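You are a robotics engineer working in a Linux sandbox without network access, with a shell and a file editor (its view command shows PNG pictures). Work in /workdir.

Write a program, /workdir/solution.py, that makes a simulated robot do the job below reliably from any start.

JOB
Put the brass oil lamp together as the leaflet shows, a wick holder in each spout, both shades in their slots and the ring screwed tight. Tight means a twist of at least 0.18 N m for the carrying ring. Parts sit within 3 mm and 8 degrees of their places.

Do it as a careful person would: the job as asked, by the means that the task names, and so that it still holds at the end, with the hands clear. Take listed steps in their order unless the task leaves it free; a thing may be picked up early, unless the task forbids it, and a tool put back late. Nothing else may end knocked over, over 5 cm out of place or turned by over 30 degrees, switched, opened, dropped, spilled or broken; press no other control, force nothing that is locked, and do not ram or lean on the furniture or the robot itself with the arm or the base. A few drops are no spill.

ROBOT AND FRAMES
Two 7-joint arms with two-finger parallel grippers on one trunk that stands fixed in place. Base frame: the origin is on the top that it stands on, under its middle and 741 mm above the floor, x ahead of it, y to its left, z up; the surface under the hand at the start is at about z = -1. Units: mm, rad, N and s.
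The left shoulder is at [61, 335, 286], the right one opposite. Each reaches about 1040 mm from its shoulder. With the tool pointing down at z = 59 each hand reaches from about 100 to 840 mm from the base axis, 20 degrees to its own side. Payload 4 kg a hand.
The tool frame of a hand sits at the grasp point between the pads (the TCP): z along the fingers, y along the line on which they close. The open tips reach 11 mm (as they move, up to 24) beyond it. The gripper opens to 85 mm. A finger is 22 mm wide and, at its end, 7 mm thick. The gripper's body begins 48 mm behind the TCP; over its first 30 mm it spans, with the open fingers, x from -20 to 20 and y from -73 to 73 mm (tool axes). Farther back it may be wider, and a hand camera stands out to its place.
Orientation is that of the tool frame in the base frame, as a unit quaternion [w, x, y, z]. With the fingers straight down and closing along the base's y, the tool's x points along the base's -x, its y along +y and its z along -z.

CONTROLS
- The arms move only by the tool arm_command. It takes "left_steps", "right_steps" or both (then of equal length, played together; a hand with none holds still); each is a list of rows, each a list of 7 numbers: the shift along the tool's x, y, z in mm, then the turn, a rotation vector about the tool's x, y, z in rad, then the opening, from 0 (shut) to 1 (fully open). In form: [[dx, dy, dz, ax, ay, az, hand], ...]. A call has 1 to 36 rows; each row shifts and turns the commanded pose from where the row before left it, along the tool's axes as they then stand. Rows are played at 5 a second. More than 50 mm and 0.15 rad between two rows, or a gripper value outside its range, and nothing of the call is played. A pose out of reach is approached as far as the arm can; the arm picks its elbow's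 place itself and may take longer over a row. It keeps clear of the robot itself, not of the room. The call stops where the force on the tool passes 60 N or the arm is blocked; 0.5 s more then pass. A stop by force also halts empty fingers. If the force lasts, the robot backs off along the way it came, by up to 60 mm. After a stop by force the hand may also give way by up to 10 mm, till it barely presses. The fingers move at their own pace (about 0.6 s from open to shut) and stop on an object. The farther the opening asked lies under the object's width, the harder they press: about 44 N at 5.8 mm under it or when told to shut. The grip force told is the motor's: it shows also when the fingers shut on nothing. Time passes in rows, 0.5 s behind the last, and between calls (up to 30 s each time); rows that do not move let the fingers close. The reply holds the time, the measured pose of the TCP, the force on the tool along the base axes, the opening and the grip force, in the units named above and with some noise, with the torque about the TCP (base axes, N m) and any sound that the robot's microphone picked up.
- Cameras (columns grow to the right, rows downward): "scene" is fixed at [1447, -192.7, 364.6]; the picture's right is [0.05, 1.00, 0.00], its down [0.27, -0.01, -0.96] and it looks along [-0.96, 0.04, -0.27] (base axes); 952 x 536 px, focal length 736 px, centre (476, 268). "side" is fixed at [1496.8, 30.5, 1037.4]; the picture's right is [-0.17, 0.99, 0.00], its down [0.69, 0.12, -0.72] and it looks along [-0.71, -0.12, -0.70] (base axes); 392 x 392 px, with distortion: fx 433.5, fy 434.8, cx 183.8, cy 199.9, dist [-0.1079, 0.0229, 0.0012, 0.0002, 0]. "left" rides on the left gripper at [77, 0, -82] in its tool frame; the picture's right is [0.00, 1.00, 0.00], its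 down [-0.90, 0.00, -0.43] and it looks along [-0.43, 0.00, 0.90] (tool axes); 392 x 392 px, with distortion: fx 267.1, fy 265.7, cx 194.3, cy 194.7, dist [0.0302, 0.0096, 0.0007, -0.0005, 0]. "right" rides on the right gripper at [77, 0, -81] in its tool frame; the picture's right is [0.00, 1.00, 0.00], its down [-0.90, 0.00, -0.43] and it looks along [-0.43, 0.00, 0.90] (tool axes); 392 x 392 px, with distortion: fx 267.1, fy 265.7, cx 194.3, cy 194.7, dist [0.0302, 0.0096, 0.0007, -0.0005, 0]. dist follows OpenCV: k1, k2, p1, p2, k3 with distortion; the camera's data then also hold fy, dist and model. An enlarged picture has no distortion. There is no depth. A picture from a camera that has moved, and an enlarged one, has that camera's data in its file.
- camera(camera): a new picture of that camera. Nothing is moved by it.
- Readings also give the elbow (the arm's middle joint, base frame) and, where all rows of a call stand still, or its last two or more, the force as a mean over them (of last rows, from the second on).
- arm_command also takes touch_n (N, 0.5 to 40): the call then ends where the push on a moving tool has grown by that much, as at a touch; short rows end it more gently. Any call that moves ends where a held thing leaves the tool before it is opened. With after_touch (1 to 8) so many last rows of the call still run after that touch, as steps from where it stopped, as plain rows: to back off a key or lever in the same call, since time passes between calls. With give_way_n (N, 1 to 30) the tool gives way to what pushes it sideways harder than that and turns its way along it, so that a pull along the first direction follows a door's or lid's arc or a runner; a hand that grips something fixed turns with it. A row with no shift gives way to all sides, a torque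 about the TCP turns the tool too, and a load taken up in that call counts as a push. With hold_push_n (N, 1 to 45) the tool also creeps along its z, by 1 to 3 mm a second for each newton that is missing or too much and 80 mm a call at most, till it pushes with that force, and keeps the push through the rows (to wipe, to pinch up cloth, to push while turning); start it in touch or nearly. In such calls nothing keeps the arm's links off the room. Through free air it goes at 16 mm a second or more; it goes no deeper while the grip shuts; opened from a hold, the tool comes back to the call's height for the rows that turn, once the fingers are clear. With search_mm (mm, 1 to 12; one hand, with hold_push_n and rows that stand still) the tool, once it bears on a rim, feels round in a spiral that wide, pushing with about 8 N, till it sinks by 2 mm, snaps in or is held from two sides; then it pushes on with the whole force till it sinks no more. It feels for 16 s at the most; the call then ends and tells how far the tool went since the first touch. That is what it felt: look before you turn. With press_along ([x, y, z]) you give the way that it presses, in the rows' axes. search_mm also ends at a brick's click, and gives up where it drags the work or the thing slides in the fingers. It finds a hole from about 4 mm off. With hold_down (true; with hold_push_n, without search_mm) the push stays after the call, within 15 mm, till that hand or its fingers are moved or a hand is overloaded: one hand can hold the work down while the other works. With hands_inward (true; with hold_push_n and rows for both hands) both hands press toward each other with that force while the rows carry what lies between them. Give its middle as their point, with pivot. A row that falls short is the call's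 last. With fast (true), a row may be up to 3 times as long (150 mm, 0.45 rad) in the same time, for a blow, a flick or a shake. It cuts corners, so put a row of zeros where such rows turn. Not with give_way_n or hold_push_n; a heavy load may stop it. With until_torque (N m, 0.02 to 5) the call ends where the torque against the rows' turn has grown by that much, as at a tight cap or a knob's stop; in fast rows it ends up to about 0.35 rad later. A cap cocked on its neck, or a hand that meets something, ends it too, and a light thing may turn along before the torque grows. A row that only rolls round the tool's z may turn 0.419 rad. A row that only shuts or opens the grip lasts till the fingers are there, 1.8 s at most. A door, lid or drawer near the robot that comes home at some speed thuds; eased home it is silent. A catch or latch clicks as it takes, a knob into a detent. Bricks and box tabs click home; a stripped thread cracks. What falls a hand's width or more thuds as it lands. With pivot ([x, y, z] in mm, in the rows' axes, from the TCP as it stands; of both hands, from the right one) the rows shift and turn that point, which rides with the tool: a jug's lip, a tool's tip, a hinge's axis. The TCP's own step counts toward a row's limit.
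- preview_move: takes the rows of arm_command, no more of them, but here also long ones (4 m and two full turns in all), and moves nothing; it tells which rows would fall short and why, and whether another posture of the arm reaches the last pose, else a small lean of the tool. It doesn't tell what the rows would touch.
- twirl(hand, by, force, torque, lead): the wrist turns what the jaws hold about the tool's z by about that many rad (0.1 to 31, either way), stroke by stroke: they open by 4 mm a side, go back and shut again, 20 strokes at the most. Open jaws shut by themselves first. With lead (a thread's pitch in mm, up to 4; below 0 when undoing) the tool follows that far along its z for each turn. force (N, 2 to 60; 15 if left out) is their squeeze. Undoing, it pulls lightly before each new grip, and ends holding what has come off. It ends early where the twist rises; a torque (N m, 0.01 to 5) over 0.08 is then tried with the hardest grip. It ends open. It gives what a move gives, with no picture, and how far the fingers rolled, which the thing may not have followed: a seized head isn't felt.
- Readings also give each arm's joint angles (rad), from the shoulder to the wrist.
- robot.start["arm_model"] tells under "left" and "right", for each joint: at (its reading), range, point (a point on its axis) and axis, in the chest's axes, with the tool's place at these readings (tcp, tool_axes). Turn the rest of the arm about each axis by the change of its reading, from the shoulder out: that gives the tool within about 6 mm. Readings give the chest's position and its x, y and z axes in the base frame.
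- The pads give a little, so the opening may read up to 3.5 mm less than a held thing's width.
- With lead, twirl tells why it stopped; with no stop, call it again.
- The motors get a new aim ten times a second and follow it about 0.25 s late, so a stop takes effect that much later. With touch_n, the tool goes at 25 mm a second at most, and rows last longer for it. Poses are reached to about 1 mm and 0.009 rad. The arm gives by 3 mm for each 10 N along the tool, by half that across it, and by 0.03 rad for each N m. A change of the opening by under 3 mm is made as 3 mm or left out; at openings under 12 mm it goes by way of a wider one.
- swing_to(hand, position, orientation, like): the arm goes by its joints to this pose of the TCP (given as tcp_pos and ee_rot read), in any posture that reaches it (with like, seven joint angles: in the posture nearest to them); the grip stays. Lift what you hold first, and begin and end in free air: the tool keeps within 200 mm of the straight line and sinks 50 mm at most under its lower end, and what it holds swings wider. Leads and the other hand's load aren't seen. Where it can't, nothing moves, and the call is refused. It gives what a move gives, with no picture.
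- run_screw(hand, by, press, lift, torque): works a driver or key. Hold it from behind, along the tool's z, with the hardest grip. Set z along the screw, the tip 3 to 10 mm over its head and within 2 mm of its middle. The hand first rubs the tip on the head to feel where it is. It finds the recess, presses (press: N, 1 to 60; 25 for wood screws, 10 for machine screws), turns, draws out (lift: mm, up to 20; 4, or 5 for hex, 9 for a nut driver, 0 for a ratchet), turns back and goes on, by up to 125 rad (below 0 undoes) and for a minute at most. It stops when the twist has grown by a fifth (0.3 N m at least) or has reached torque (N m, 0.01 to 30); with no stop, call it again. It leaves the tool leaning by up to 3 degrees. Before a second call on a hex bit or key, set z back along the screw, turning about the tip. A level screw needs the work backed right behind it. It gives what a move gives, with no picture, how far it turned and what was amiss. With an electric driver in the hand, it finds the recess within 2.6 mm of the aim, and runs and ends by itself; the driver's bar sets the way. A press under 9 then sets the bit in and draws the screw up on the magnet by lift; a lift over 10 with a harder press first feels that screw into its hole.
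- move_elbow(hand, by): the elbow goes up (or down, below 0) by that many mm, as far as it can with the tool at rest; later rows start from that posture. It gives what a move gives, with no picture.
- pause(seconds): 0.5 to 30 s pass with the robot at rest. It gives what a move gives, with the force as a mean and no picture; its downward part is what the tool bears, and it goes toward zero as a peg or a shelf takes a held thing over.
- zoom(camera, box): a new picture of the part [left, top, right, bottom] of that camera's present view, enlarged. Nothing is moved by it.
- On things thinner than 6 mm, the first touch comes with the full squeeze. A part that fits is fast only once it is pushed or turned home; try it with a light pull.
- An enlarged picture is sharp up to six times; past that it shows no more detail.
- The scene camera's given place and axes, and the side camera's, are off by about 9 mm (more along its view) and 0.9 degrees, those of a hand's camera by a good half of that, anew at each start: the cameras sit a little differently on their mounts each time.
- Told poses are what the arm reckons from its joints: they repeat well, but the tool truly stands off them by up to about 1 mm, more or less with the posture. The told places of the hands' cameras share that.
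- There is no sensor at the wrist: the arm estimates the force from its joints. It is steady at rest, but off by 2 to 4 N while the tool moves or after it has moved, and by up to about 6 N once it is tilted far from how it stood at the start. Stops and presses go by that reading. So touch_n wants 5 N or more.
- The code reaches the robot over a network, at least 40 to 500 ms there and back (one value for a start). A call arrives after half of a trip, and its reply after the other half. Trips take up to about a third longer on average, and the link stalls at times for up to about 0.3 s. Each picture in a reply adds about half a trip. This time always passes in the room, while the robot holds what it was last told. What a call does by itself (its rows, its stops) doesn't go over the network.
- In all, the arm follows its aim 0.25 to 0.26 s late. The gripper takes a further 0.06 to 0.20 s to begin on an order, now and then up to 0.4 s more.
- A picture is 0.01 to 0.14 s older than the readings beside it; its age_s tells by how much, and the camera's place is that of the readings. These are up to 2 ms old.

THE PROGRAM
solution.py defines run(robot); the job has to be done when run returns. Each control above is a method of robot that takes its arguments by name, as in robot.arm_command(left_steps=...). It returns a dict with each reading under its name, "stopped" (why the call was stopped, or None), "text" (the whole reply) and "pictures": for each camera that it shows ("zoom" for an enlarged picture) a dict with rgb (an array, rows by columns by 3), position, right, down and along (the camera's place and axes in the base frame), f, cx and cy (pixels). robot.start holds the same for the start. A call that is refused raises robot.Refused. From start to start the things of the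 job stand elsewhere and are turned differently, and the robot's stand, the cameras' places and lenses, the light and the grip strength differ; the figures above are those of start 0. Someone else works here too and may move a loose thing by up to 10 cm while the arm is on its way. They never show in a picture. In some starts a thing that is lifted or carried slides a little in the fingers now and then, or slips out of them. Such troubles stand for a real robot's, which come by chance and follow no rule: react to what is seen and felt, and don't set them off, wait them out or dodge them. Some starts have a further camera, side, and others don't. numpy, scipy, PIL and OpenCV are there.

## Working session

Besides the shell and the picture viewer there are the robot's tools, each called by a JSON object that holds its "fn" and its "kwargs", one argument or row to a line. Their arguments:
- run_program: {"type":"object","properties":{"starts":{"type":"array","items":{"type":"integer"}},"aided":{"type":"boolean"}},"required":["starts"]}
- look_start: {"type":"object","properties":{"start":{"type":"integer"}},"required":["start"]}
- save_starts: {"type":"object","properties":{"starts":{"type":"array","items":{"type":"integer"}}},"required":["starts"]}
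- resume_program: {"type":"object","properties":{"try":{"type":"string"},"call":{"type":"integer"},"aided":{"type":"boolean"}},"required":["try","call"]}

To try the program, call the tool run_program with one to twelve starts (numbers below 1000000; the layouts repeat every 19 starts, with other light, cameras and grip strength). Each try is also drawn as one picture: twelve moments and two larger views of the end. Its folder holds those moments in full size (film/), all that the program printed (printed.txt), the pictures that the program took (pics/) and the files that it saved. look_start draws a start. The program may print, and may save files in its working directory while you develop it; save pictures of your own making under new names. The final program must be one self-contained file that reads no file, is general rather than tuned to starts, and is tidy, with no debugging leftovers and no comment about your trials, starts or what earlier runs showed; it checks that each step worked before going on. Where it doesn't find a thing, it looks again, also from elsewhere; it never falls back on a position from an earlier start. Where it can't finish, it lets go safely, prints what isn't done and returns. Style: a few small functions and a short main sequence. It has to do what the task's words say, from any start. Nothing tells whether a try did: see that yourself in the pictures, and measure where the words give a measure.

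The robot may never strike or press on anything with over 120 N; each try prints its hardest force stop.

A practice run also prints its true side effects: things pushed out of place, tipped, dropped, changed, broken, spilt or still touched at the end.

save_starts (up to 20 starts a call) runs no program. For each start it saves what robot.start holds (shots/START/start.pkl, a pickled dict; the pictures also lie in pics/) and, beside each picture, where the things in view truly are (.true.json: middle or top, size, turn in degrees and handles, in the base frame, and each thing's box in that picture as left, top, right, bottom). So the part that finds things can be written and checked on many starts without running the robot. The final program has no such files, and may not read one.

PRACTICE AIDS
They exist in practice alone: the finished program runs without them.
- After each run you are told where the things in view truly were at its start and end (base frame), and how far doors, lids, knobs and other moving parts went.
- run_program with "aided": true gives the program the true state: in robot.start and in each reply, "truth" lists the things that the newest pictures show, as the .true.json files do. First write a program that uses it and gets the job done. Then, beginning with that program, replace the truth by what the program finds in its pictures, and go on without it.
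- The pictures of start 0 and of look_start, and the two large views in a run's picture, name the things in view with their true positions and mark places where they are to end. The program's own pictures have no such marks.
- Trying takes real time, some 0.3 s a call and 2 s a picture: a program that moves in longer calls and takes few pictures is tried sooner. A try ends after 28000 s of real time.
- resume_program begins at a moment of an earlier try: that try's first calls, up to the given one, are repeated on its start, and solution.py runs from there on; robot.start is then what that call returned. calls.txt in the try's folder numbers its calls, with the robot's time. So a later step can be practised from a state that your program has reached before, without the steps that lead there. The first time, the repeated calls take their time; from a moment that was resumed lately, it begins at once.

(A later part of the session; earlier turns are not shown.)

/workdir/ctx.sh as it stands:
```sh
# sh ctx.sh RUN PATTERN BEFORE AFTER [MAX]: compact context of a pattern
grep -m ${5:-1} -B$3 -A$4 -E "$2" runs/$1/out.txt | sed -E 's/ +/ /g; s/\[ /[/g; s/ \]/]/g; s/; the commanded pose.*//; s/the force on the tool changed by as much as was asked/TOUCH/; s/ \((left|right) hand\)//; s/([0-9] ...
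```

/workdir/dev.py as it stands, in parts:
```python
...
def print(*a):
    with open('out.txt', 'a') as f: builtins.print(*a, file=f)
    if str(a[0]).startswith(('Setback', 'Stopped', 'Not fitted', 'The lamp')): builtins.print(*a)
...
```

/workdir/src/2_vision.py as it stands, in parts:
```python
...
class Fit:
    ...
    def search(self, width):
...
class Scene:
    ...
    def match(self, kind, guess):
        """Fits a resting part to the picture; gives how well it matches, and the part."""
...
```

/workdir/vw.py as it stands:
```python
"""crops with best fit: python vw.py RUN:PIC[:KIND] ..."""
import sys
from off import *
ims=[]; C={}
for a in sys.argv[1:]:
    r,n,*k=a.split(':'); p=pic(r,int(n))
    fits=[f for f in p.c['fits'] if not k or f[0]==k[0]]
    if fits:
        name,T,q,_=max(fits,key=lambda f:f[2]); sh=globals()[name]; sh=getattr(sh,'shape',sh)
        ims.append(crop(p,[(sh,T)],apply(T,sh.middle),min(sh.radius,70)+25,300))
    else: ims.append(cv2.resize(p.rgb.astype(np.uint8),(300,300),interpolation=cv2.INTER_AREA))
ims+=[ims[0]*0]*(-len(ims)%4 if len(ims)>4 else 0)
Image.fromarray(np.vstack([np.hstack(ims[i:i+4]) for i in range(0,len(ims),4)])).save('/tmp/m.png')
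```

```bash
cd /workdir && cat src/1_shapes.py
```

```text
"""Assembles the brass oil lamp in the leaflet's order.

Lengths are in mm, angles in degrees, poses are 4 x 4 matrices in the base frame.
"""
import collections
import contextlib
import itertools
import operator
from dataclasses import dataclass, replace
from functools import cached_property
from types import SimpleNamespace

import cv2
import numpy as np
from scipy import ndimage
from scipy.spatial import ConvexHull, cKDTree
from scipy.spatial.transform import Rotation

UP = np.array([0.0, 0.0, 1.0])
RANDOM = np.random.default_rng(0)
inv = np.linalg.inv
norm = np.linalg.norm
first = operator.itemgetter(0)


class Setback(Exception):
    """A step did not work and has to be tried anew."""


# ---------------------------------------------------------------- poses

def pose(place=(0, 0, 0), turn=np.eye(3)):
    """One pose, or a stack of them."""
    place = np.asarray(place, float)
    T = np.zeros(np.broadcast_shapes(place.shape[:-1], turn.shape[:-2]) + (4, 4))
    T[..., :3, :3], T[..., :3, 3], T[..., 3, 3] = turn, place, 1
    return T


def turned(axes, angles):
    return pose(turn=Rotation.from_euler(axes, angles, degrees=True).as_matrix())


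def shifted(T, by):
    return pose(by) @ T


def apply(T, points):
    return np.asarray(points, float) @ T[:3, :3].T + T[:3, 3]


def wrapped(angle):
    return (angle + 180) % 360 - 180


def angle_between(A, B):
    return np.degrees(Rotation.from_matrix(A[:3, :3].T @ B[:3, :3]).magnitude())


def yaw_of(T):
    return np.degrees(np.arctan2(T[1, 0], T[0, 0]))


def lean_of(T):
    return np.degrees(np.arccos(np.clip(T[2, 2], -1, 1)))


# ---------------------------------------------------------------- shapes

def circle(radius, z, corners=40):
    a = np.arange(corners) * 2 * np.pi / corners
    return np.stack([radius * np.cos(a), radius * np.sin(a), np.full(corners, z)], 1)


def lathe(*profile):
    """Points of a turned piece, from (radius, height) pairs."""
    return np.vstack([circle(radius, z) for radius, z in profile])


def oblong(length, width, z):
    return np.array([[-1, -1, 0], [1, -1, 0], [1, 1, 0], [-1, 1, 0]]) * [length / 2, width / 2, 0] + z * UP


def box(xs, ys, zs):
    return np.array(list(itertools.product(xs, ys, zs)), float)


def plate(thickness, *half_outline):
    return np.vstack([box((-x, x), (-thickness / 2, thickness / 2), [z]) for x, z in half_outline])


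def hoop(radius, wire, height, links=18):
    """A ring of round wire in the xz plane, as links whose thinner ends lie inside their neighbours."""
    link = np.vstack([apply(turned("y", 360 * along / links), circle(size * wire, 0, 16) + [radius, 0, 0])
                      for along, size in ((-0.9, 0.5), (-0.5, 1), (0.5, 1), (0.9, 0.5))])
    return [apply(turned("y", 360 * i / links), link) + height * UP for i in range(links)]


class Shape:
    """A solid made of convex pieces; rims are sharp edges, anticlockwise as seen from outside."""

    def __init__(self, pieces, rims=()):
        self.pieces, self.rims = list(pieces), list(rims)
        self.faces = [np.unique(ConvexHull(p).equations.round(6), axis=0) for p in self.pieces]
        self.corners = np.vstack(self.pieces)
        self.bounds = np.r_[np.c_[self.corners.min(0), self.corners.max(0)].ravel(), 0][None]
        self._skins = {}
        self.middle = self.skin(5)[:, 2].mean() * UP
        self.radius = norm(self.corners - self.middle, axis=1).max()

    def skin(self, spacing):
        """Points spread over the surface."""
        if spacing not in self._skins:
            facets = np.vstack([p[ConvexHull(p).simplices] for p in self.pieces])
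            areas = norm(np.cross(facets[:, 1] - facets[:, 0], facets[:, 2] - facets[:, 0]), axis=1)
            facets = np.repeat(facets, np.ceil(3 * areas / spacing ** 2).astype(int), 0)
            points = np.einsum("nk,nkd->nd", RANDOM.dirichlet([1, 1, 1], len(facets)), facets)
            points = np.vstack([self.corners, points])
            self._skins[spacing] = points[np.unique(points // spacing, axis=0, return_index=True)[1]]
        return self._skins[spacing]

    def hides(self, T, points, eye):
        """Which of the points the shape, standing at T, hides from the eye."""
        points, eye = apply(inv(T), points), apply(inv(T), eye)
        rays = (eye - points) / norm(eye - points, axis=1, keepdims=True)
        hidden = np.zeros(len(points), bool)
        for piece, faces in zip(self.pieces, self.faces):
            centre = piece.mean(0)
            near = norm(np.cross(centre - points, rays), axis=1) < norm(piece - centre, axis=1).max() + 1
            slope = rays[near] @ faces[:, :3].T + 1e-12
            reach = -(points[near] @ faces[:, :3].T + faces[:, 3] + 0.03) / slope
            enter, leave = np.where(slope < 0, reach, 0).max(1), np.where(slope > 0, reach, np.inf).min(1)
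            hidden[near] |= np.minimum(leave, norm(eye - points[near], axis=1)) > enter
        return hidden


# ---------------------------------------------------------------- the lamp

@dataclass(eq=False)
class Grip:
    """A way to hold a part: where, how wide, at which tilt best and how deep; with a roll, by its two ends."""
    height: float
    width: float
    tilt: float
    heading: float = 0
    roll: float = 0
    bite: float = 15
    least_bite: float = 3
    tip_gap: float = 0.7
    cost: float = 0


@dataclass(eq=False)
class Kind:
    """A sort of part; it may rest at any of its leans, and looks the same again after `period` degrees."""
    name: str
    shape: Shape
    grips: list
    leans: tuple = (0,)
    period: int = 15
    count: int = 1

    def twins(self, T):
        """The poses that look the same; those of a round part on its side begin with a level one."""
        level = np.degrees(np.arctan2(-T[2, 0], T[2, 1])) if self.period < 90 and lean_of(T) > 20 else 0
        return T @ turned("z", level + np.arange(0, 360, self.period)[:, None])

    def resting(self, lean, table):
        """The poses in which the part can rest above the origin at this lean."""
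        yaws = np.arange(0, 360 if lean % 180 else self.period, 5 if self.shape.radius > 50 else 15)
        return turned("z", yaws[:, None]) @ Part(self, turned("x", lean)).set_on(table).pose


@dataclass(eq=False)
class Part:
    """A part and where it is; `examined` tells that it was seen there from several sides."""
    kind: Kind
    pose: np.ndarray
    examined: bool = False

    @property
    def middle(self):
        return apply(self.pose, self.kind.shape.middle)

    @property
    def solid(self):
        return self.kind.shape, self.pose

    def is_upright(self):
        return lean_of(self.pose) < 20

    def is_on_edge(self):
        return self.kind is BEAM_ON_EDGE or self.kind is SHADE and not self.is_upright() and abs(self.pose[2, 1]) < 0.5

    def moved_to(self, place):
        return Part(self.kind, shifted(self.pose, place - self.middle))

    def plain(self):
        """The same part, told as upright where it looks the same as an upright one."""
        kind = BEAM_ON_EDGE if self.kind is BEAM and abs(self.pose[2, 1]) > 0.7 else self.kind
        if kind is BEAM_ON_EDGE or kind in (BALL, BEAM, SPOOL, COLLAR) and lean_of(self.pose) > 160:
            return Part(kind, turned("z", yaw_of(self.pose))).moved_to(self.middle)
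        return self

    def set_on(self, table):
        """The part at the height at which it rests; an upright shade stands in its rack."""
        ground = table + SHADE_RACK_FLOOR * (self.kind is SHADE and self.is_upright())
        return Part(self.kind, shifted(self.pose, (ground - apply(self.pose, self.kind.shape.corners)[:, 2].min()) * UP))

    def settled(self, table):
        """The same, unless the part lies on top of something."""
        return self.set_on(table) if abs(self.set_on(table).pose - self.pose).max() < 5 else self


@dataclass(eq=False)
class Seat:
    """Where a part belongs on the part that carries it.

    It slides down by `depth` to get there, has nothing to catch on in the last `leeway` of that,
    and is let go `release` above its place (below 0: when it touches).
    """
    kind: Kind
    carrier: Kind
    place: np.ndarray
    depth: float
    leeway: float = 6
    release: float = -2


ROD_TOP, ROD_SHOULDER, BORE, SPOUT_TOP, SHADE_RACK_FLOOR = 210, 192, 6.05, 30, 6
WOOD_HEIGHT, LEAFLET_HEIGHT = 16, 270
SPOUTS = box((-43.8, 43.8), (-43.8, 43.8), [0])
SLOTS = box((-72, 72), [0], [0])

PIN = lathe((3, ROD_SHOULDER), (3, 208.2), (2, ROD_TOP))
BAR_TOP = oblong(9.7, 5.7, ROD_SHOULDER - 0.7)
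BAR = np.vstack([oblong(8.4, 4.4, ROD_SHOULDER), BAR_TOP, oblong(9.7, 5.7, 22)])
ROD = Shape([BAR, PIN], [BAR_TOP, circle(2, ROD_TOP)])
FOOT = Kind("foot", Shape(
    [lathe((66.5, 0), (66.5, 4), (55, 9), (40, 15), (22, 20), (20, 22)), BAR, PIN],
    [circle(20, 22)]), [], period=180)
VASE = Kind("vase", Shape(
    [lathe((17, 0), (17, 4), (12, 8)), lathe((10.5, 35), (14, 39), (14, 42)),
     lathe((12, 8), (15.5, 11), (18.3, 15), (19.7, 19), (19.7, 23), (18.2, 27), (15, 31), (10.5, 36))],
    [circle(14, 42), circle(BORE, 42), circle(17, 0)[::-1], circle(BORE, 0)[::-1]]),
    [Grip(21, 39.4, 57)], (0, 82, 108, 180))
BALL = Kind("ball", Shape(
    [lathe((11, 0), (14.5, 3), (16, 6.5), (16.4, 10), (16, 13.5), (14.5, 17), (11, 20))],
    [circle(BORE, 20)]), [Grip(10, 32, 55)])
FONT = Kind("font", Shape(
    [lathe((18, 0), (26, 7), (27.8, 14), (27.8, 21), (27, 28), (24, 36))]
    + [lathe((4, 4), (9.4, 11), (9.4, SPOUT_TOP)) + spout for spout in SPOUTS]
    + [apply(turned("yz", [96, a]), lathe((5, 24), (5, 56))) + 15.5 * UP for a in range(45, 360, 90)],
    [circle(24, 36), oblong(10.6, 6.6, 36)] + [circle(r, SPOUT_TOP) + spout for spout in SPOUTS for r in (6.4, 9.4)]),
    [Grip(18, 55.5, 35, heading, bite=11) for heading in (0, 90)], period=180)
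FONT_HOLE = Shape([box((-5.3, 5.3), (-3.3, 3.3), (35.98, 36))])
COTTON = Shape([lathe((3.1, 26), (3.1, 34), (2, 37))])
SPOUT_RIM = lathe((11, 5), (11, 8), (11, 10.5))
WICK = Kind("wick holder", Shape(
    [lathe((2.6, 0), (3.8, 2), (3.8, 12)), lathe((7.3, 12), (7.3, 23), (5, 26)), *COTTON.pieces],
    [circle(5, 26)]),
    [Grip(20, 14.8, 10, bite=6, least_bite=1), Grip(20, 14.8, 10, bite=3, least_bite=1, tip_gap=3.8, cost=6)]
    + [Grip(18.5, 37, 0, 0, roll, 6, cost=20) for roll in (-90, 90)], (0, 90), count=4)
COVER = Kind("font cover", Shape(
    [lathe((24.4, 0), (24.4, 8), (18.8, 11.5), (11, 14))],
    [circle(BORE, 14), circle(24.4, 8)]), [Grip(7, 48.8, 25)])
BEAM = Kind("shade arm", Shape(
    [box((-90, 90), (-8, 8), (0, 12))],
    [oblong(180, 16, 12), oblong(10.6, 6.6, 12)] + [oblong(15.5, 4.3, 12) + slot for slot in SLOTS]),
    [Grip(15, 16, 25)], period=180)
BEAM_ON_EDGE = Kind(BEAM.name, Shape([box((-90, 90), (-6, 6), (0, 16))], [oblong(180, 12, 16)]),
                    [Grip(16, 12, 0, bite=5)], period=180)
SPOOL = Kind("spool", Shape(
    [lathe((14, 0), (13.5, 4), (9, 7)), lathe((9, 7), (10, 20), (9, 33)), lathe((9, 33), (13.5, 36), (14, 40))],
    [circle(14, 40), circle(BORE, 40), circle(14, 0)[::-1], circle(BORE, 0)[::-1]]), [Grip(38, 28, 20)], (0, 90))
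COLLAR = Kind("collar", Shape(
    [lathe((13.7, 0), (15.7, 2), (15.7, 10), (13.7, 12))],
    [circle(BORE, 12)]), [Grip(9, 31.5, 15)])
RING = Kind("carrying ring", Shape(
    [lathe((10.8, 0), (10.8, 12.8), (7, 17.5))] + hoop(16.1, 3.3, 33.3),
    [circle(10.8, 0)[::-1]]), [Grip(49, 6.6, 0, bite=20), Grip(33, 39, -45, 90, cost=5)], (0, 101), period=180)
LEAF = [(11.7, 11), (20.6, 25), (22.7, 50.5), (14, 62.5), (0, 68.5)]
SHADE = Kind("shade", Shape(
    [plate(3, (7, 0), (7, 11)), plate(3, *LEAF)],
    [np.array([[x, -1.5, z], [x, 1.5, z], [u, 1.5, w], [u, -1.5, w]]) * [side, side, 1]
     for (x, z), (u, w) in zip(LEAF[1:3], LEAF[2:]) for side in (-1, 1)]),
    [Grip(50, 3, 0, bite=18, least_bite=10), Grip(48, 45.5, 75, 90, least_bite=1, tip_gap=-0.6, cost=5)]
    + [Grip(34.2, 68.5, 0, 0, roll, 3, least_bite=1, tip_gap=-0.6, cost=8) for roll in (-90, 90)],
    (0, 90, 10), period=180, count=2)


def on_rod(kind, height):
    return Seat(kind, FOOT, height * UP, ROD_TOP - height, np.clip(ROD_SHOULDER - height - 3, 3, 12))


KINDS = [VASE, BALL, FONT, WICK, COVER, BEAM, SPOOL, COLLAR, RING, SHADE]
STEPS = [on_rod(VASE, 22), on_rod(BALL, 64), on_rod(FONT, 84),
         *[Seat(WICK, FONT, spout + 18 * UP, 12, release=1) for spout in SPOUTS],
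         on_rod(COVER, 120), on_rod(BEAM, 134), on_rod(SPOOL, 146), on_rod(COLLAR, 186),
         Seat(RING, FOOT, 198 * UP, 12, 8),
         *[Seat(SHADE, BEAM, slot + UP, 11) for slot in SLOTS]]
```

```bash
cd /workdir && sed -n 197,300p runs/021_start1/out.txt | sed -E 's/ +/ /g; s/\[ /[/g; s/ \]/]/g; s/; the commanded pose.*//; s/the force on the tool changed by as much as was asked/TOUCH/; s/ \((left|right) hand\)//; s/([0-9]\.[0-9])[0-9]/\1/g; s/ Mz [-.0-9]+ q \[[^]]*\]//' | grep -v preview | cut -c1-190
```

```text
 INJECT wick holder
#327 t410.1 stay l [122.1 -27.3 62.1] [-150.1 -60.0 -179.6] w 19.6 F [0.9, -0.6, 1.7]
#328 t411.1 stay l [122.2 -27.3 62.2] [-150.2 -60.1 -179.4] w 19.6 F [1.0, -0.6, 1.7]
#329 t412.1 stay l [122.2 -27.3 62.1] [-150.2 -60.1 -179.4] w 0.0 F [0.9, -0.6, 1.6]
 !! take the wick holder is not in the hand
 !! advance the wick holder is not in the hand
Setback: the wick holder is not in the hand.
#330 t413.4 stay l [122.2 -27.3 62.1] [-150.2 -60.1 -179.4] w 28.1 F [1.0, -0.6, 1.7]
#332 t415.1 let_go l [167.6 -0.5 107.7] [-150.2 -60.1 -179.4] w 28.1 F [0.1, -1.9, 0.9]
#335 t417.7 follow l [167.9 -1. 326.7] [-150.0 -59.8 -180.] w 28.1 F [0.6, -1.5, 1.3]
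#337 t419.0 follow l [167. -0.8 359.4] [-150.2 -60.1 -179.8] w 28.1 F [0.7, -2.3, 1.2]
#338 t420.2 stay l [166.9 -0.9 359.3] [-149.8 -60.1 179.9] w 85.1 F [0.4, -1.8, 1.7]
== wick holder [10.4 -87.7 -9.4] [0. -0. -0.] cpu 66 call 345
#348 t426.5 follow l [180.5 -24.2 359.7] [-118.0 -42.2 179.9] w 85.1 F [1.2, -0.3, 1.1]
#350 t428.9 follow l [192.9 -49.5 360.] [-86.2 -24. 179.8] w 85.1 F [0.5, 0.9, -0.2]
#352 t430.8 follow l [200.1 -61.6 359.9] [-70.3 -15.1 -180.] w 85.1 F [0.2, 0.5, -1.3]
#353 t431.6 stay l [200.1 -61.6 360.] [-70.3 -15.1 -179.9] w 85.1 F [0.2, 0.6, -1.2]
#357 t434.6 follow l [72.1 40.3 360.4] [-89.3 -15.1 179.8] w 85.1 F [1.4, 0.0, -0.8]
#359 t435.9 follow l [40.9 65.6 360.3] [-94.1 -14.8 -179.8] w 85.1 F [0.8, -1.5, 0.2]
#360 t436.7 stay l [41.1 65.3 360.2] [-94.0 -14.7 -179.9] w 85.1 F [1.1, -0.9, 0.1]
#364 t440.5 follow l [-10.5 -111.6 360.2] [-102.7 -14.7 -179.9] w 85.1 F [0.3, 0.4, -0.3]
#366 t441.6 follow l [-47.2 -117.3 359.8] [-103.1 -15.3 179.8] w 85.1 F [1.4, -0.4, -0.1]
#367 t442.4 stay l [-47.1 -117.4 359.6] [-103.1 -15.2 179.9] w 85.1 F [1.4, -0.2, 0.0]
 located 3 0.8 [87.5 -51.0 -2.4] [124.2 33.2 -90.2]
 examined wick holder [69.6 -61.1 -2.1] [87.5 -51.0 -2.0] [124.2 33.2 -90.2] err [0.3 -0.4 -1.1] true yaw 124.0 tilt 90 pic 75
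 plans 225
#372 t456.2 follow l [-7.6 -106.1 217.5] [-94.1 2.1 179.8] w 28.1 F [0.3, -0.3, 0.0]
#374 t458.0 follow l [10.6 -98.2 102.9] [-90.0 10.3 179.9] w 28.1 F [-0.5, -0.7, 1.0]
 plan wick holder fit 8 left take [-90. -10.] leave [-133.2 -10.] w 14.8 [5.1 -0. 38.3]
#377 t459.6 take l [6.8 -94.6 73.7] [-89.9 9.8 -179.7] w 28.1 F [0.8, 0.4, 0.0]
#379 t462.1 take l [7.1 -90. 29.6] [-90.0 10.1 179.9] w 28.1 F [0.6, 0.1, -0.5]
#380 t463.3 stay l [7.2 -90.1 29.5] [-90.0 10.2 179.8] w 14.8 F [0.3, 0.1, -0.5]
#381 t465.3 take l [6.5 -99.1 103.7] [-89.9 10.0 179.8] w 14.8 F [1.4, -0.2, -1.1]
 took [6.6 -87.7 -9.4] [-90. -0. 0.] err [-0.3 0.3 -0.9] true yaw -37.0 tilt 0 pic 76 q [0.9]
#384 t468.2 follow l [129. -93.4 204.8] [-116. 9.9 179.9] w 14.8 F [-0.3, 0.3, -1.4]
#386 t470.1 follow l [211.1 -88.5 157.8] [-133.1 10.3 180.] w 14.8 F [0.5, 0.4, -0.5]
 in hand moved [0.7 -0.8 -3.9] [0.9 -11.4 -0.2] err [0.1 -0.9 3.1] true yaw -80.0 tilt 0 pic 77 q [0.3 0.3 0.4 0.4 0.4 0.4 0.4]
 seat [213.6 -87.0 92.5] [91.4 0. 0.] moved [1.3 -0.3] 0.3 err [0.0 0.0 -0.4] true yaw -89.0 tilt 0 pic 78 q [0.8 0.8 0.8 0.8 0.8]
#390 t472.6 settle l [215. -85.7 145.3] [-133.2 -1.1 178.8] w 14.8 F [0.2, -0.1, 0.2]
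#391 t474.5 lower l [216.5 -85.1 140.] [-133.0 -0.7 179.0] w 14.8 F [2.7, 0.2, -0.2] stopped in row 6: TOUCH
#392 t492.7 stay l [216.6 -84.2 129.6] [-134.4 -1.8 179.1] w 14.8 F [-0.3, -5.7, 6.0] the left tool went since the first touch: [-0.1, 0.2, -1.3]
#393 t493.5 lower l [216.6 -84.2 129.5] [-133.6 -1.6 179.5] w 14.8 F [-0.2, -4.2, 8.4]
 home True [1.4 0.6 1.9]
#394 t495.1 stay l [216.4 -84.2 129.8] [-133.8 -1.6 179.5] w 27.8 F [0.6, -0.5, -0.4] heard: thud
#396 t497.0 let_go l [219.3 -80.8 199.3] [-133.8 -1.1 178.9] w 27.8 F [0.4, -0.3, -1.1]
 sits wick holder False [2.3 -5.1 -0.5] [5.9 1. 0.0] err [82.6 91.9 -0.9] true yaw -27.0 tilt 0 pic 79 q [0.4 0.3 0.4 0.3 0.4 0.1 0.4]
#400 t499.8 follow l [261.3 -106.4 290.1] [-97.9 -7.6 179.2] w 27.8 F [0.3, 0.3, -0.4]
#402 t501.7 follow l [300.5 -131.7 360.4] [-62.4 -15.2 179.8] w 27.8 F [1.2, 1.4, -1.4]
#403 t502.9 stay l [300.5 -131.8 360.5] [-62.4 -15.2 179.8] w 84.7 F [1.1, 1.4, -1.4]
 sits wick holder False [0.3 5.5 -0.2] [-3.2 -0.1 0.8] err [82.6 91.9 -0.9] true yaw -27.0 tilt 0 pic 80 q [0.4 0.4 0.4 0.5 0.4 0.5 0.2]
#407 t506.5 follow l [157.8 -18.4 359.4] [-74.6 -15.2 -179.9] w 84.7 F [0.7, 0.7, 0.2]
#409 t507.8 follow l [142.3 -5.5 360.4] [-76.3 -14.8 179.8] w 84.7 F [1.1, -0.1, 0.0]
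#410 t508.6 stay l [142.4 -5.6 360.4] [-76.3 -14.7 179.7] w 84.7 F [1.1, -0.3, 0.2]
 sits wick holder False [0.2 -5.9 0.1] [5.6 0.4 2.4] err [82.6 91.9 -0.9] true yaw -27.0 tilt 0 pic 81 q [0.4 0.3 0.4 0.1 0.5 0.1 0.5]
#414 t512.9 follow l [63.3 -168.6 360.3] [-89.2 -14.7 179.9] w 84.7 F [0.4, 0.4, -0.8]
#416 t514.0 follow l [53. -188.4 358.9] [-90.3 -15.1 -179.8] w 84.7 F [0.3, 0.1, 0.1]
#417 t514.8 stay l [53.5 -188.3 359.] [-90.3 -15.1 -179.8] w 84.7 F [0.4, 0.1, -0.1]
 sits wick holder False [0. 0. 0.] [-0. 0. 0.] err [82.6 91.9 -0.9] true yaw -27.0 tilt 0 pic 82 q [0. 0. 0. 0. 0. 0. 0.]
#421 t518.2 follow l [232.8 -229.9 360.8] [-73.1 -14.9 179.9] w 84.7 F [0.2, -0.7, -1.0]
#423 t519.3 follow l [251.8 -233.9 359.7] [-71.4 -15.1 180.] w 84.7 F [0.3, 1.2, -0.3]
#424 t520.1 stay l [251.5 -233.8 359.9] [-71.4 -15.1 180.] w 84.7 F [0.4, 1.2, -0.1]
 sits wick holder False [4.9 5.9 -0.5] [-6.0 -0.0 -0.6] err [82.6 91.9 -0.9] true yaw -27.0 tilt 0 pic 83 q [0.3 0.2 0.3 0.3 0.2 0.4 0.1]
#428 t523.7 follow l [251.4 -50.3 359.8] [-62.6 -15.2 179.9] w 84.7 F [0.6, -0.7, -0.7]
#430 t524.9 follow l [251.8 -30.4 360.6] [-62.2 -15.0 -179.5] w 84.7 F [0.4, 0.4, -0.6]
#431 t525.7 stay l [251.8 -30.6 360.6] [-62.2 -14.9 -179.5] w 84.7 F [0.4, 0.3, -0.7]
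 sits wick holder False [-1.4 -1.2 -0.0] [2.9 -2.3 1.3] err [82.6 91.9 -0.9] true yaw -27.0 tilt 0 pic 84 q [0.5 0.5 0.5 0.5 0.6 0.3 0.5]
#435 t529.2 follow l [74. -70.9 360.8] [-87.7 -14.9 -179.8] w 84.7 F [1.2, -0.4, -0.1]
#437 t530.3 follow l [53.3 -75.7 360.3] [-91. -14.8 179.5] w 84.7 F [1.5, -0.3, 0.1]
#438 t531.1 stay l [53.4 -75.7 360.2] [-90.9 -14.8 179.3] w 84.7 F [1.4, -0.2, 0.1]
 sits wick holder False [0.3 -3.5 -0.1] [0.0 -2.2 -0.4] err [82.6 91.9 -0.9] true yaw -27.0 tilt 0 pic 85 q [0.3 0.3 0.3 0.2 0.3 0.0 0.3]
#442 t534.6 follow l [133.1 -240.8 359.7] [-83.2 -14.9 -179.9] w 84.7 F [0.6, 0.1, 0.1]
#444 t535.7 follow l [141.8 -258.2 360.9] [-81.9 -14.9 -179.9] w 84.7 F [0.8, -0.2, -0.5]
#445 t536.5 stay l [141.9 -258. 361.1] [-81.9 -15.0 -179.8] w 84.7 F [0.8, -0.2, -0.4]
 sits wick holder False [3.8 0.0 -0.4] [-2.9 0.4 1.0] err [82.6 91.9 -0.9] true yaw -27.0 tilt 0 pic 86 q [0.2 0.2 0.2 0.3 0.2 0.0 0.2]
 !! advance the wick holder does not sit in its place
Setback: the wick holder does not sit in its place.
#447 t538.0 stay l [142. -258. 361.] [-81.9 -15.0 -179.8] w 84.7 F [1.0, -0.2, -0.4]
#452 t543.7 follow l [271.3 -258.5 359.3] [-70.1 -15.0 179.9] w 84.7 F [0.9, 0.5, -0.9]
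#453 t544.5 stay l [271.4 -258.5 359.] [-70.1 -15.0 179.9] w 84.7 F [0.9, 0.3, -1.0]
== wick holder [87.5 -51.0 -2.0] [124.2 33.2 -90.2] cpu 84 call 456
#459 t548.2 follow l [400.8 -99.9 359.4] [-50.1 -15.0 179.8] w 84.7 F [1.1, 1.0, -1.5]
#461 t549.9 follow l [486.7 4.5 361.1] [-37.5 -14.7 -179.8] w 84.7 F [0.7, 0.3, 0.0]
#462 t550.7 stay l [486.5 4.2 360.9] [-37.5 -14.7 -179.8] w 84.7 F [0.7, 0.3, 0.0]
#466 t554.1 follow l [327.6 130.3 359.3] [-36.7 -15.4 -179.8] w 84.7 F [-0.1, 0.9, -0.8]
#468 t555.0 follow l [328.2 131.8 360.3] [-36.6 -14.8 179.7] w 84.7 F [0.2, 0.1, -1.0]
#469 t555.8 stay l [328. 131.7 359.8] [-36.6 -14.8 179.7] w 84.7 F [0.3, -0.1, -0.8]
#473 t559.4 follow l [258.2 -14.4 359.7] [-58.8 -14.7 -179.8] w 84.7 F [0.7, 0.7, 0.0]
#475 t560.7 follow l [240.3 -52.8 359.4] [-64.6 -14.9 179.9] w 84.7 F [-0.3, 1.2, -0.3]
#476 t561.5 stay l [240.3 -52.6 359.5] [-64.6 -14.9 179.9] w 84.7 F [-0.3, 1.4, -0.2]
 located 3 0.8 [363.9 -12.6 -3.1] [15.2 -77. -86.7]
 examined wick holder [356.8 4.5 -2.1] [363.9 -12.6 -2.2] [15.2 -77. -86.7] err [1.1 -1.1 -1.0] true yaw -162.0 tilt 90 pic 94
 plans 0
 plans 191
#478 t576.6 swing l [379.8 560. 379.4] [29.6 -0.1 179.8] w 84.7 F [1.4, 0.3, 0.1]
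#482 t578.8 follow r [371.9 -436.7 339.6] [-2.5 9.3 179.9] w 28.1 F [-0.9, -3.0, -0.2]
#484 t580.4 follow r [364.8 -314.1 278.] [25.5 17.8 179.6] w 28.1 F [-0.5, -0.2, 1.4]
#486 t582.6 follow r [357.2 -192.5 218.5] [52.9 26.3 -179.9] w 28.1 F [-1.3, -0.8, 2.7]
#488 t584.2 follow r [348.6 -67.7 157.2] [80.8 35.7 -179.8] w 28.1 F [-1.5, 1.4, 2.1]
#490 t585.8 follow r [342.8 54.7 96.9] [108.3 44.5 -179.8] w 28.1 F [-0.7, -1.0, 3.9]
#492 t587.4 follow r [341.6 56.1 76.6] [108.1 43.6 179.7] w 28.1 F [1.1, -1.2, 4.1]
 plan wick holder fit 12 right take [108.3 -44.2] leave [136.4 45.] w 14.8 [-6.6 -0. 35.2]
#495 t589.0 take r [345.5 36.6 54.2] [109.1 44.7 -179.9] w 28.1 F [-1.7, -0.7, 3.3]
#497 t591.5 take r [353.3 16.3 18.6] [109.1 44.8 -179.8] w 28.1 F [1.1, -1.7, 5.3]
#498 t592.7 stay r [353.3 16.2 18.4] [109.1 44.8 -179.8] w 14.8 F [0.9, -1.8, 5.4]
```

```bash
cd /workdir && python vw.py 021_start1:77 021_start1:78 2>&1 | tail -3; grep -h "in hand" runs/021*/out.txt runs/019*/out.txt runs/020*/out.txt | wc -l; cat dev.py | head -150
```

```text
524


import pickle, time, builtins, traceback
import warnings; warnings.simplefilter("ignore")
np.set_printoptions(precision=2, suppress=True, linewidth=200)
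LOG, T0 = [], time.time()
def print(*a):
    with open('out.txt', 'a') as f: builtins.print(*a, file=f)
    if str(a[0]).startswith(('Setback', 'Stopped', 'Not fitted', 'The lamp')): builtins.print(*a)
def show(T): return f"{T[:3,3]} {Rotation.from_matrix(T[:3,:3]).as_euler('ZYX',degrees=True)}"
_picture = Hand.picture
def picture(self, *a, **k):
    p = _picture(self, *a, **k); p.n = len(LOG)
    LOG.append(dict(png=cv2.imencode('.png', p.rgb.astype(np.uint8))[1], f=p.f, cx=p.centre[0]+.5, cy=p.centre[1]+.5, eye=p.eye, at=self.at, side=self.side,
                    w=float(self.reading('grip_width')), q=self.reading('joint angles'), tag=traceback.extract_stack()[-2].name, t=self.reply['t'], fits=[], truth=self.robot.truth))
    return p
Hand.picture = picture
class Spy:
    def __init__(s, robot): s.robot, s.start, s.Refused, s.n, s.truth = robot, robot.start, robot.Refused, 0, None
    def __getattr__(s, name):
        def call(**k):
            s.n += 1
            try: r = getattr(s.robot, name)(**k)
            except s.Refused as e: print(f'#{s.n}', name, 'REFUSED', str(e)[:200]); raise
            if name == 'zoom': s.truth = r.get('truth')
            elif name == 'preview_move':
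                if 'every row is in reach' not in r['text']: print(f'#{s.n} preview', len(list(k.values())[0]), r['text'][:230].replace('\n', ' '))
            else:
                h = k.get('hand') or ('left' if 'left_steps' in k else 'right')
                ex = [l[:260] for l in r['text'].split('\n') if not l.startswith(('t:', 'left_', 'right_', 'chest', 'hardest', 'stops so')) and 'joints allow' not in l]
                T = pose(r[h+'_tcp_pos'], Rotation.from_quat(np.roll(r[h+'_ee_rot'], -1)).as_matrix())
                who = [f.name for f in traceback.extract_stack()[:-1] if f.name not in ('play', 'go', 'move')][-1]
                print(f'#{s.n} t{r["t"]}', who, h[0], show(T), 'w', r[h+'_grip_width'], 'F', r[h+'_ft_force'], 'Mz', r[h+'_moment'][2], 'q', np.round(r[h+'_joint angles'], 1), *ex)
            return r
        return call
_run = run
def run(robot):
    try: _run(Spy(robot))
    except Exception: print(traceback.format_exc()); builtins.print(traceback.format_exc()[-150:])
    finally:
        pickle.dump(LOG, open('log.pkl', 'wb')); print('real', round(time.time()-T0), 'cpu', round(time.process_time()))
_Fit = Fit.__init__
def _fit(self, shape, guess, pictures, *a, **k):
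    _Fit(self, shape, guess, pictures, *a, **k)
    name = next((n for n, v in globals().items() if v is shape or isinstance(v, Kind) and v.shape is shape), None)
    if hasattr(pictures[0], 'n'): LOG[pictures[0].n]['fits'].append((name, self.pose, self.quality, guess))
Fit.__init__ = _fit
def safe(f, *a):
    try: return f and f(*a)
    except Exception as e: print('   hook error', repr(e))
def hook(name, before=None, after=None):
    f = globals()[name]
    def g(*a, **k):
        s = safe(before, *a)
        try: r = f(*a, **k)
        except Setback as e: print('   !!', name, e); raise
        safe(after, r, s, *a)
        return r
    globals()[name] = g
def nearest_truth(hand, part):
    mid = apply(part.pose, part.kind.shape.bounds[0, 4:6].mean() * UP)
    ts = [t for t in hand.robot.truth or [] if part.kind.name in t['name']]
    if not ts: return ''
    t = min(ts, key=lambda t: norm(mid - t['centre']))
    return f"err {mid - t['centre']} true yaw {t['yaw']} tilt {t['tilt']}"
def quals(): return f"pic {len(LOG)-1} q {np.array([f[2] for f in LOG[-1]['fits']][-14:])}"
hook('survey', after=lambda r, s, b, h, *a: print('   table', round(b.table, 1), 'foot', b.foot and show(b.foot.pose), 'puzzles', np.round(b.puzzles).tolist(), 'missing', [k.name for k in KINDS if b.missing(k)], [(p.kind.name[:5], *p.middle[:2].round().astype(int).tolist(), round(lean_of(p.pose))) for p in b.loose]))
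hook('advance', before=lambda b, h, seat: print('==', seat.kind.name, show(b.spare(seat.kind)[0].pose), 'cpu', round(time.process_time()), 'call', h[0].robot.n))
hook('examine', after=lambda r, s, b, h, k, p: print('   examined', k.name, p, b.loose[-1].examined and show(b.loose[-1].pose), nearest_truth(h[0], b.loose[-1]), 'pic', len(LOG) - 1))
hook('locate', after=lambda r, s, k, sc, *a: print('   located', len(sc), round(r[0], 2), show(r[1].pose)))
hook('pose_in_seat', after=lambda r, s, b, h, seat: print('   sits', seat.kind.name, r is not None, show(inv(b.fitted[seat].pose) @ max(LOG[-1]['fits'], key=lambda f: f[2])[1]), nearest_truth(h, b.fitted[seat]), quals()))
hook('feel_table', before=lambda b, h: b.table, after=lambda r, s, b, h: print('   felt table', round(s, 1), '->', round(b.table, 1)))
hook('release_twist', after=lambda r, s, h: print('   twist', round(r, 2)))
hook('screw_tight', after=lambda r, s, h: print('   tight', r))
hook('set_out', before=lambda b, h, o: print('   plans', len(o)), after=lambda r, s, *a: r and print('   plan', r.part.kind.name, 'fit' if r.seat else 'aside', round(r.cost), r.hand.side, 'take', angles_of(r.start @ r.hold.tool), 'leave', angles_of(r.goal @ r.hold.tool), 'w', r.hold.width, inv(r.hold.tool)[:3, 3]))
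hook('take', after=lambda r, s, b, plan: print('   took', show(plan.start), nearest_truth(plan.hand, Part(plan.part.kind, plan.start)), quals()))
def _inhand(r, s, hand):
    m = hand.load.kind.shape.middle; A, B = inv(s), inv(hand.load.tool)
    print('   in hand moved', apply(B, m) - apply(A, m), Rotation.from_matrix(B[:3, :3] @ A[:3, :3].T).as_rotvec(degrees=True), nearest_truth(hand, held_part(hand)), quals())
hook('look_in_hand', before=lambda hand: hand.load.tool, after=_inhand)
hook('look_at_seat', before=lambda b, h, seat: b.goal(seat), after=lambda r, s, b, h, seat: print('   seat', show(b.goal(seat)), 'moved', (b.goal(seat) - s)[:2, 3], round(angle_between(s, b.goal(seat)), 1), nearest_truth(h, b.carrier(seat)), quals()))
hook('slide_home', after=lambda r, s, hand, seat, goal, sp: print('   home', r, (held_part(hand).pose - goal)[:3, 3]))
```

View /tmp/m.png

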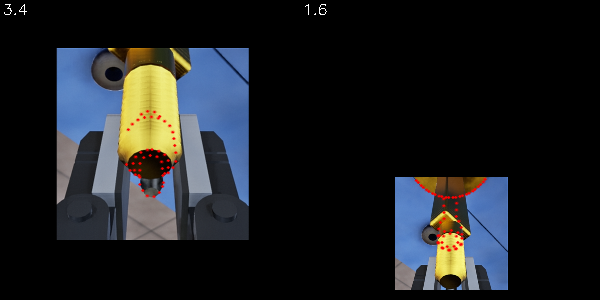

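```bash
cd /workdir && cat > /tmp/q.py <<'E'
import re,glob,numpy as np,collections
rows=collections.defaultdict(list)
for f in sorted(glob.glob('runs/01[6-9]*/out.txt')+glob.glob('runs/02*/out.txt')):
    kind=None;plan=''
    for l in open(f):
        m=re.match(r'\s+plan (.*?) (fit|aside) (.*)',l)
        if m: kind=m.group(1);plan=re.sub(r' +',' ',m.group(3))[:70]
        if 'in hand moved' in l:
            q=np.array(re.search(r'q \[(.*)\]',l).group(1).split(),float)
            st,sl=q[:2].max(),q[2:].max()
            rows[kind].append((st,sl))
            if max(st,sl)<0.62: print(f[5:-8],kind,st,sl,re.sub(r' +',' ',l[16:l.find('pic')])[:80],'|',plan)
for k,v in rows.items():
    v=np.array(v).max(1); print(k,len(v),np.percentile(v,[0,5,25,50]).round(2))
E
python /tmp/q.py | cut -c1-230
```

```text
019_start39 wick holder 0.43 0.48  [-2.05 -0.52 -0.72] [ 0.23 0.15 -0.04]  | 8 left take [-90. -10.] leave [-45.11 -10. ] w 14.8 [ 5.14 -0. 38.3 ]
020_start16 vase 0.56 0.6  [ 2.25 -0.57 -1.06] [ 0.22 -0.12 0.38] err [ 0.92 -0.22 3.4 ] true yaw -79.0 ti | 10 right take [-32.41 -22.08] leave [-31.78 60. ] w 39.4 [-18.19 -0. 1
020_start16 vase 0.52 0.61  [-4.51 0.22 -4.53] [0.46 8.73 0.91] err [-3.59 1.99 -1.21] true yaw -94.0 tilt  | 10 right take [-32.41 -22.08] leave [-31.78 60. ] w 39.4 [-18.19 -0. 1
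020_start16 vase 0.33 0.34  [-0.82 0.17 0.94] [0.3 0.36 0.42] err [ 0.02 -0.19 0.77] true yaw 46.0 tilt 169 | 16 left take [111.79 -25.92] leave [-2.16 55. ] w 39.4 [-17.2 -0. 19.8
021_start1 wick holder 0.38 0.48  [ 0.79 -0.86 -3.95] [ 0.99 -11.46 -0.21] err [ 0.12 -0.95 3.17] true yaw -80.0  | 8 left take [-90. -10.] leave [-133.2 -10. ] w 14.8 [ 5.14 -0. 38.3 ]
vase 64 [0.34 0.64 0.95 0.95]
ball 53 [0.83 0.85 0.87 0.89]
font 53 [0.89 0.9  0.91 0.92]
wick holder 219 [0.48 0.81 0.84 0.88]
font cover 50 [0.85 0.87 0.89 0.9 ]
shade arm 50 [0.9  0.92 0.98 0.98]
spool 48 [0.77 0.79 0.82 0.84]
collar 50 [0.73 0.75 0.8  0.86]
carrying ring 125 [0.76 0.84 0.88 0.9 ]
shade 105 [0.67 0.77 0.84 0.87]
```

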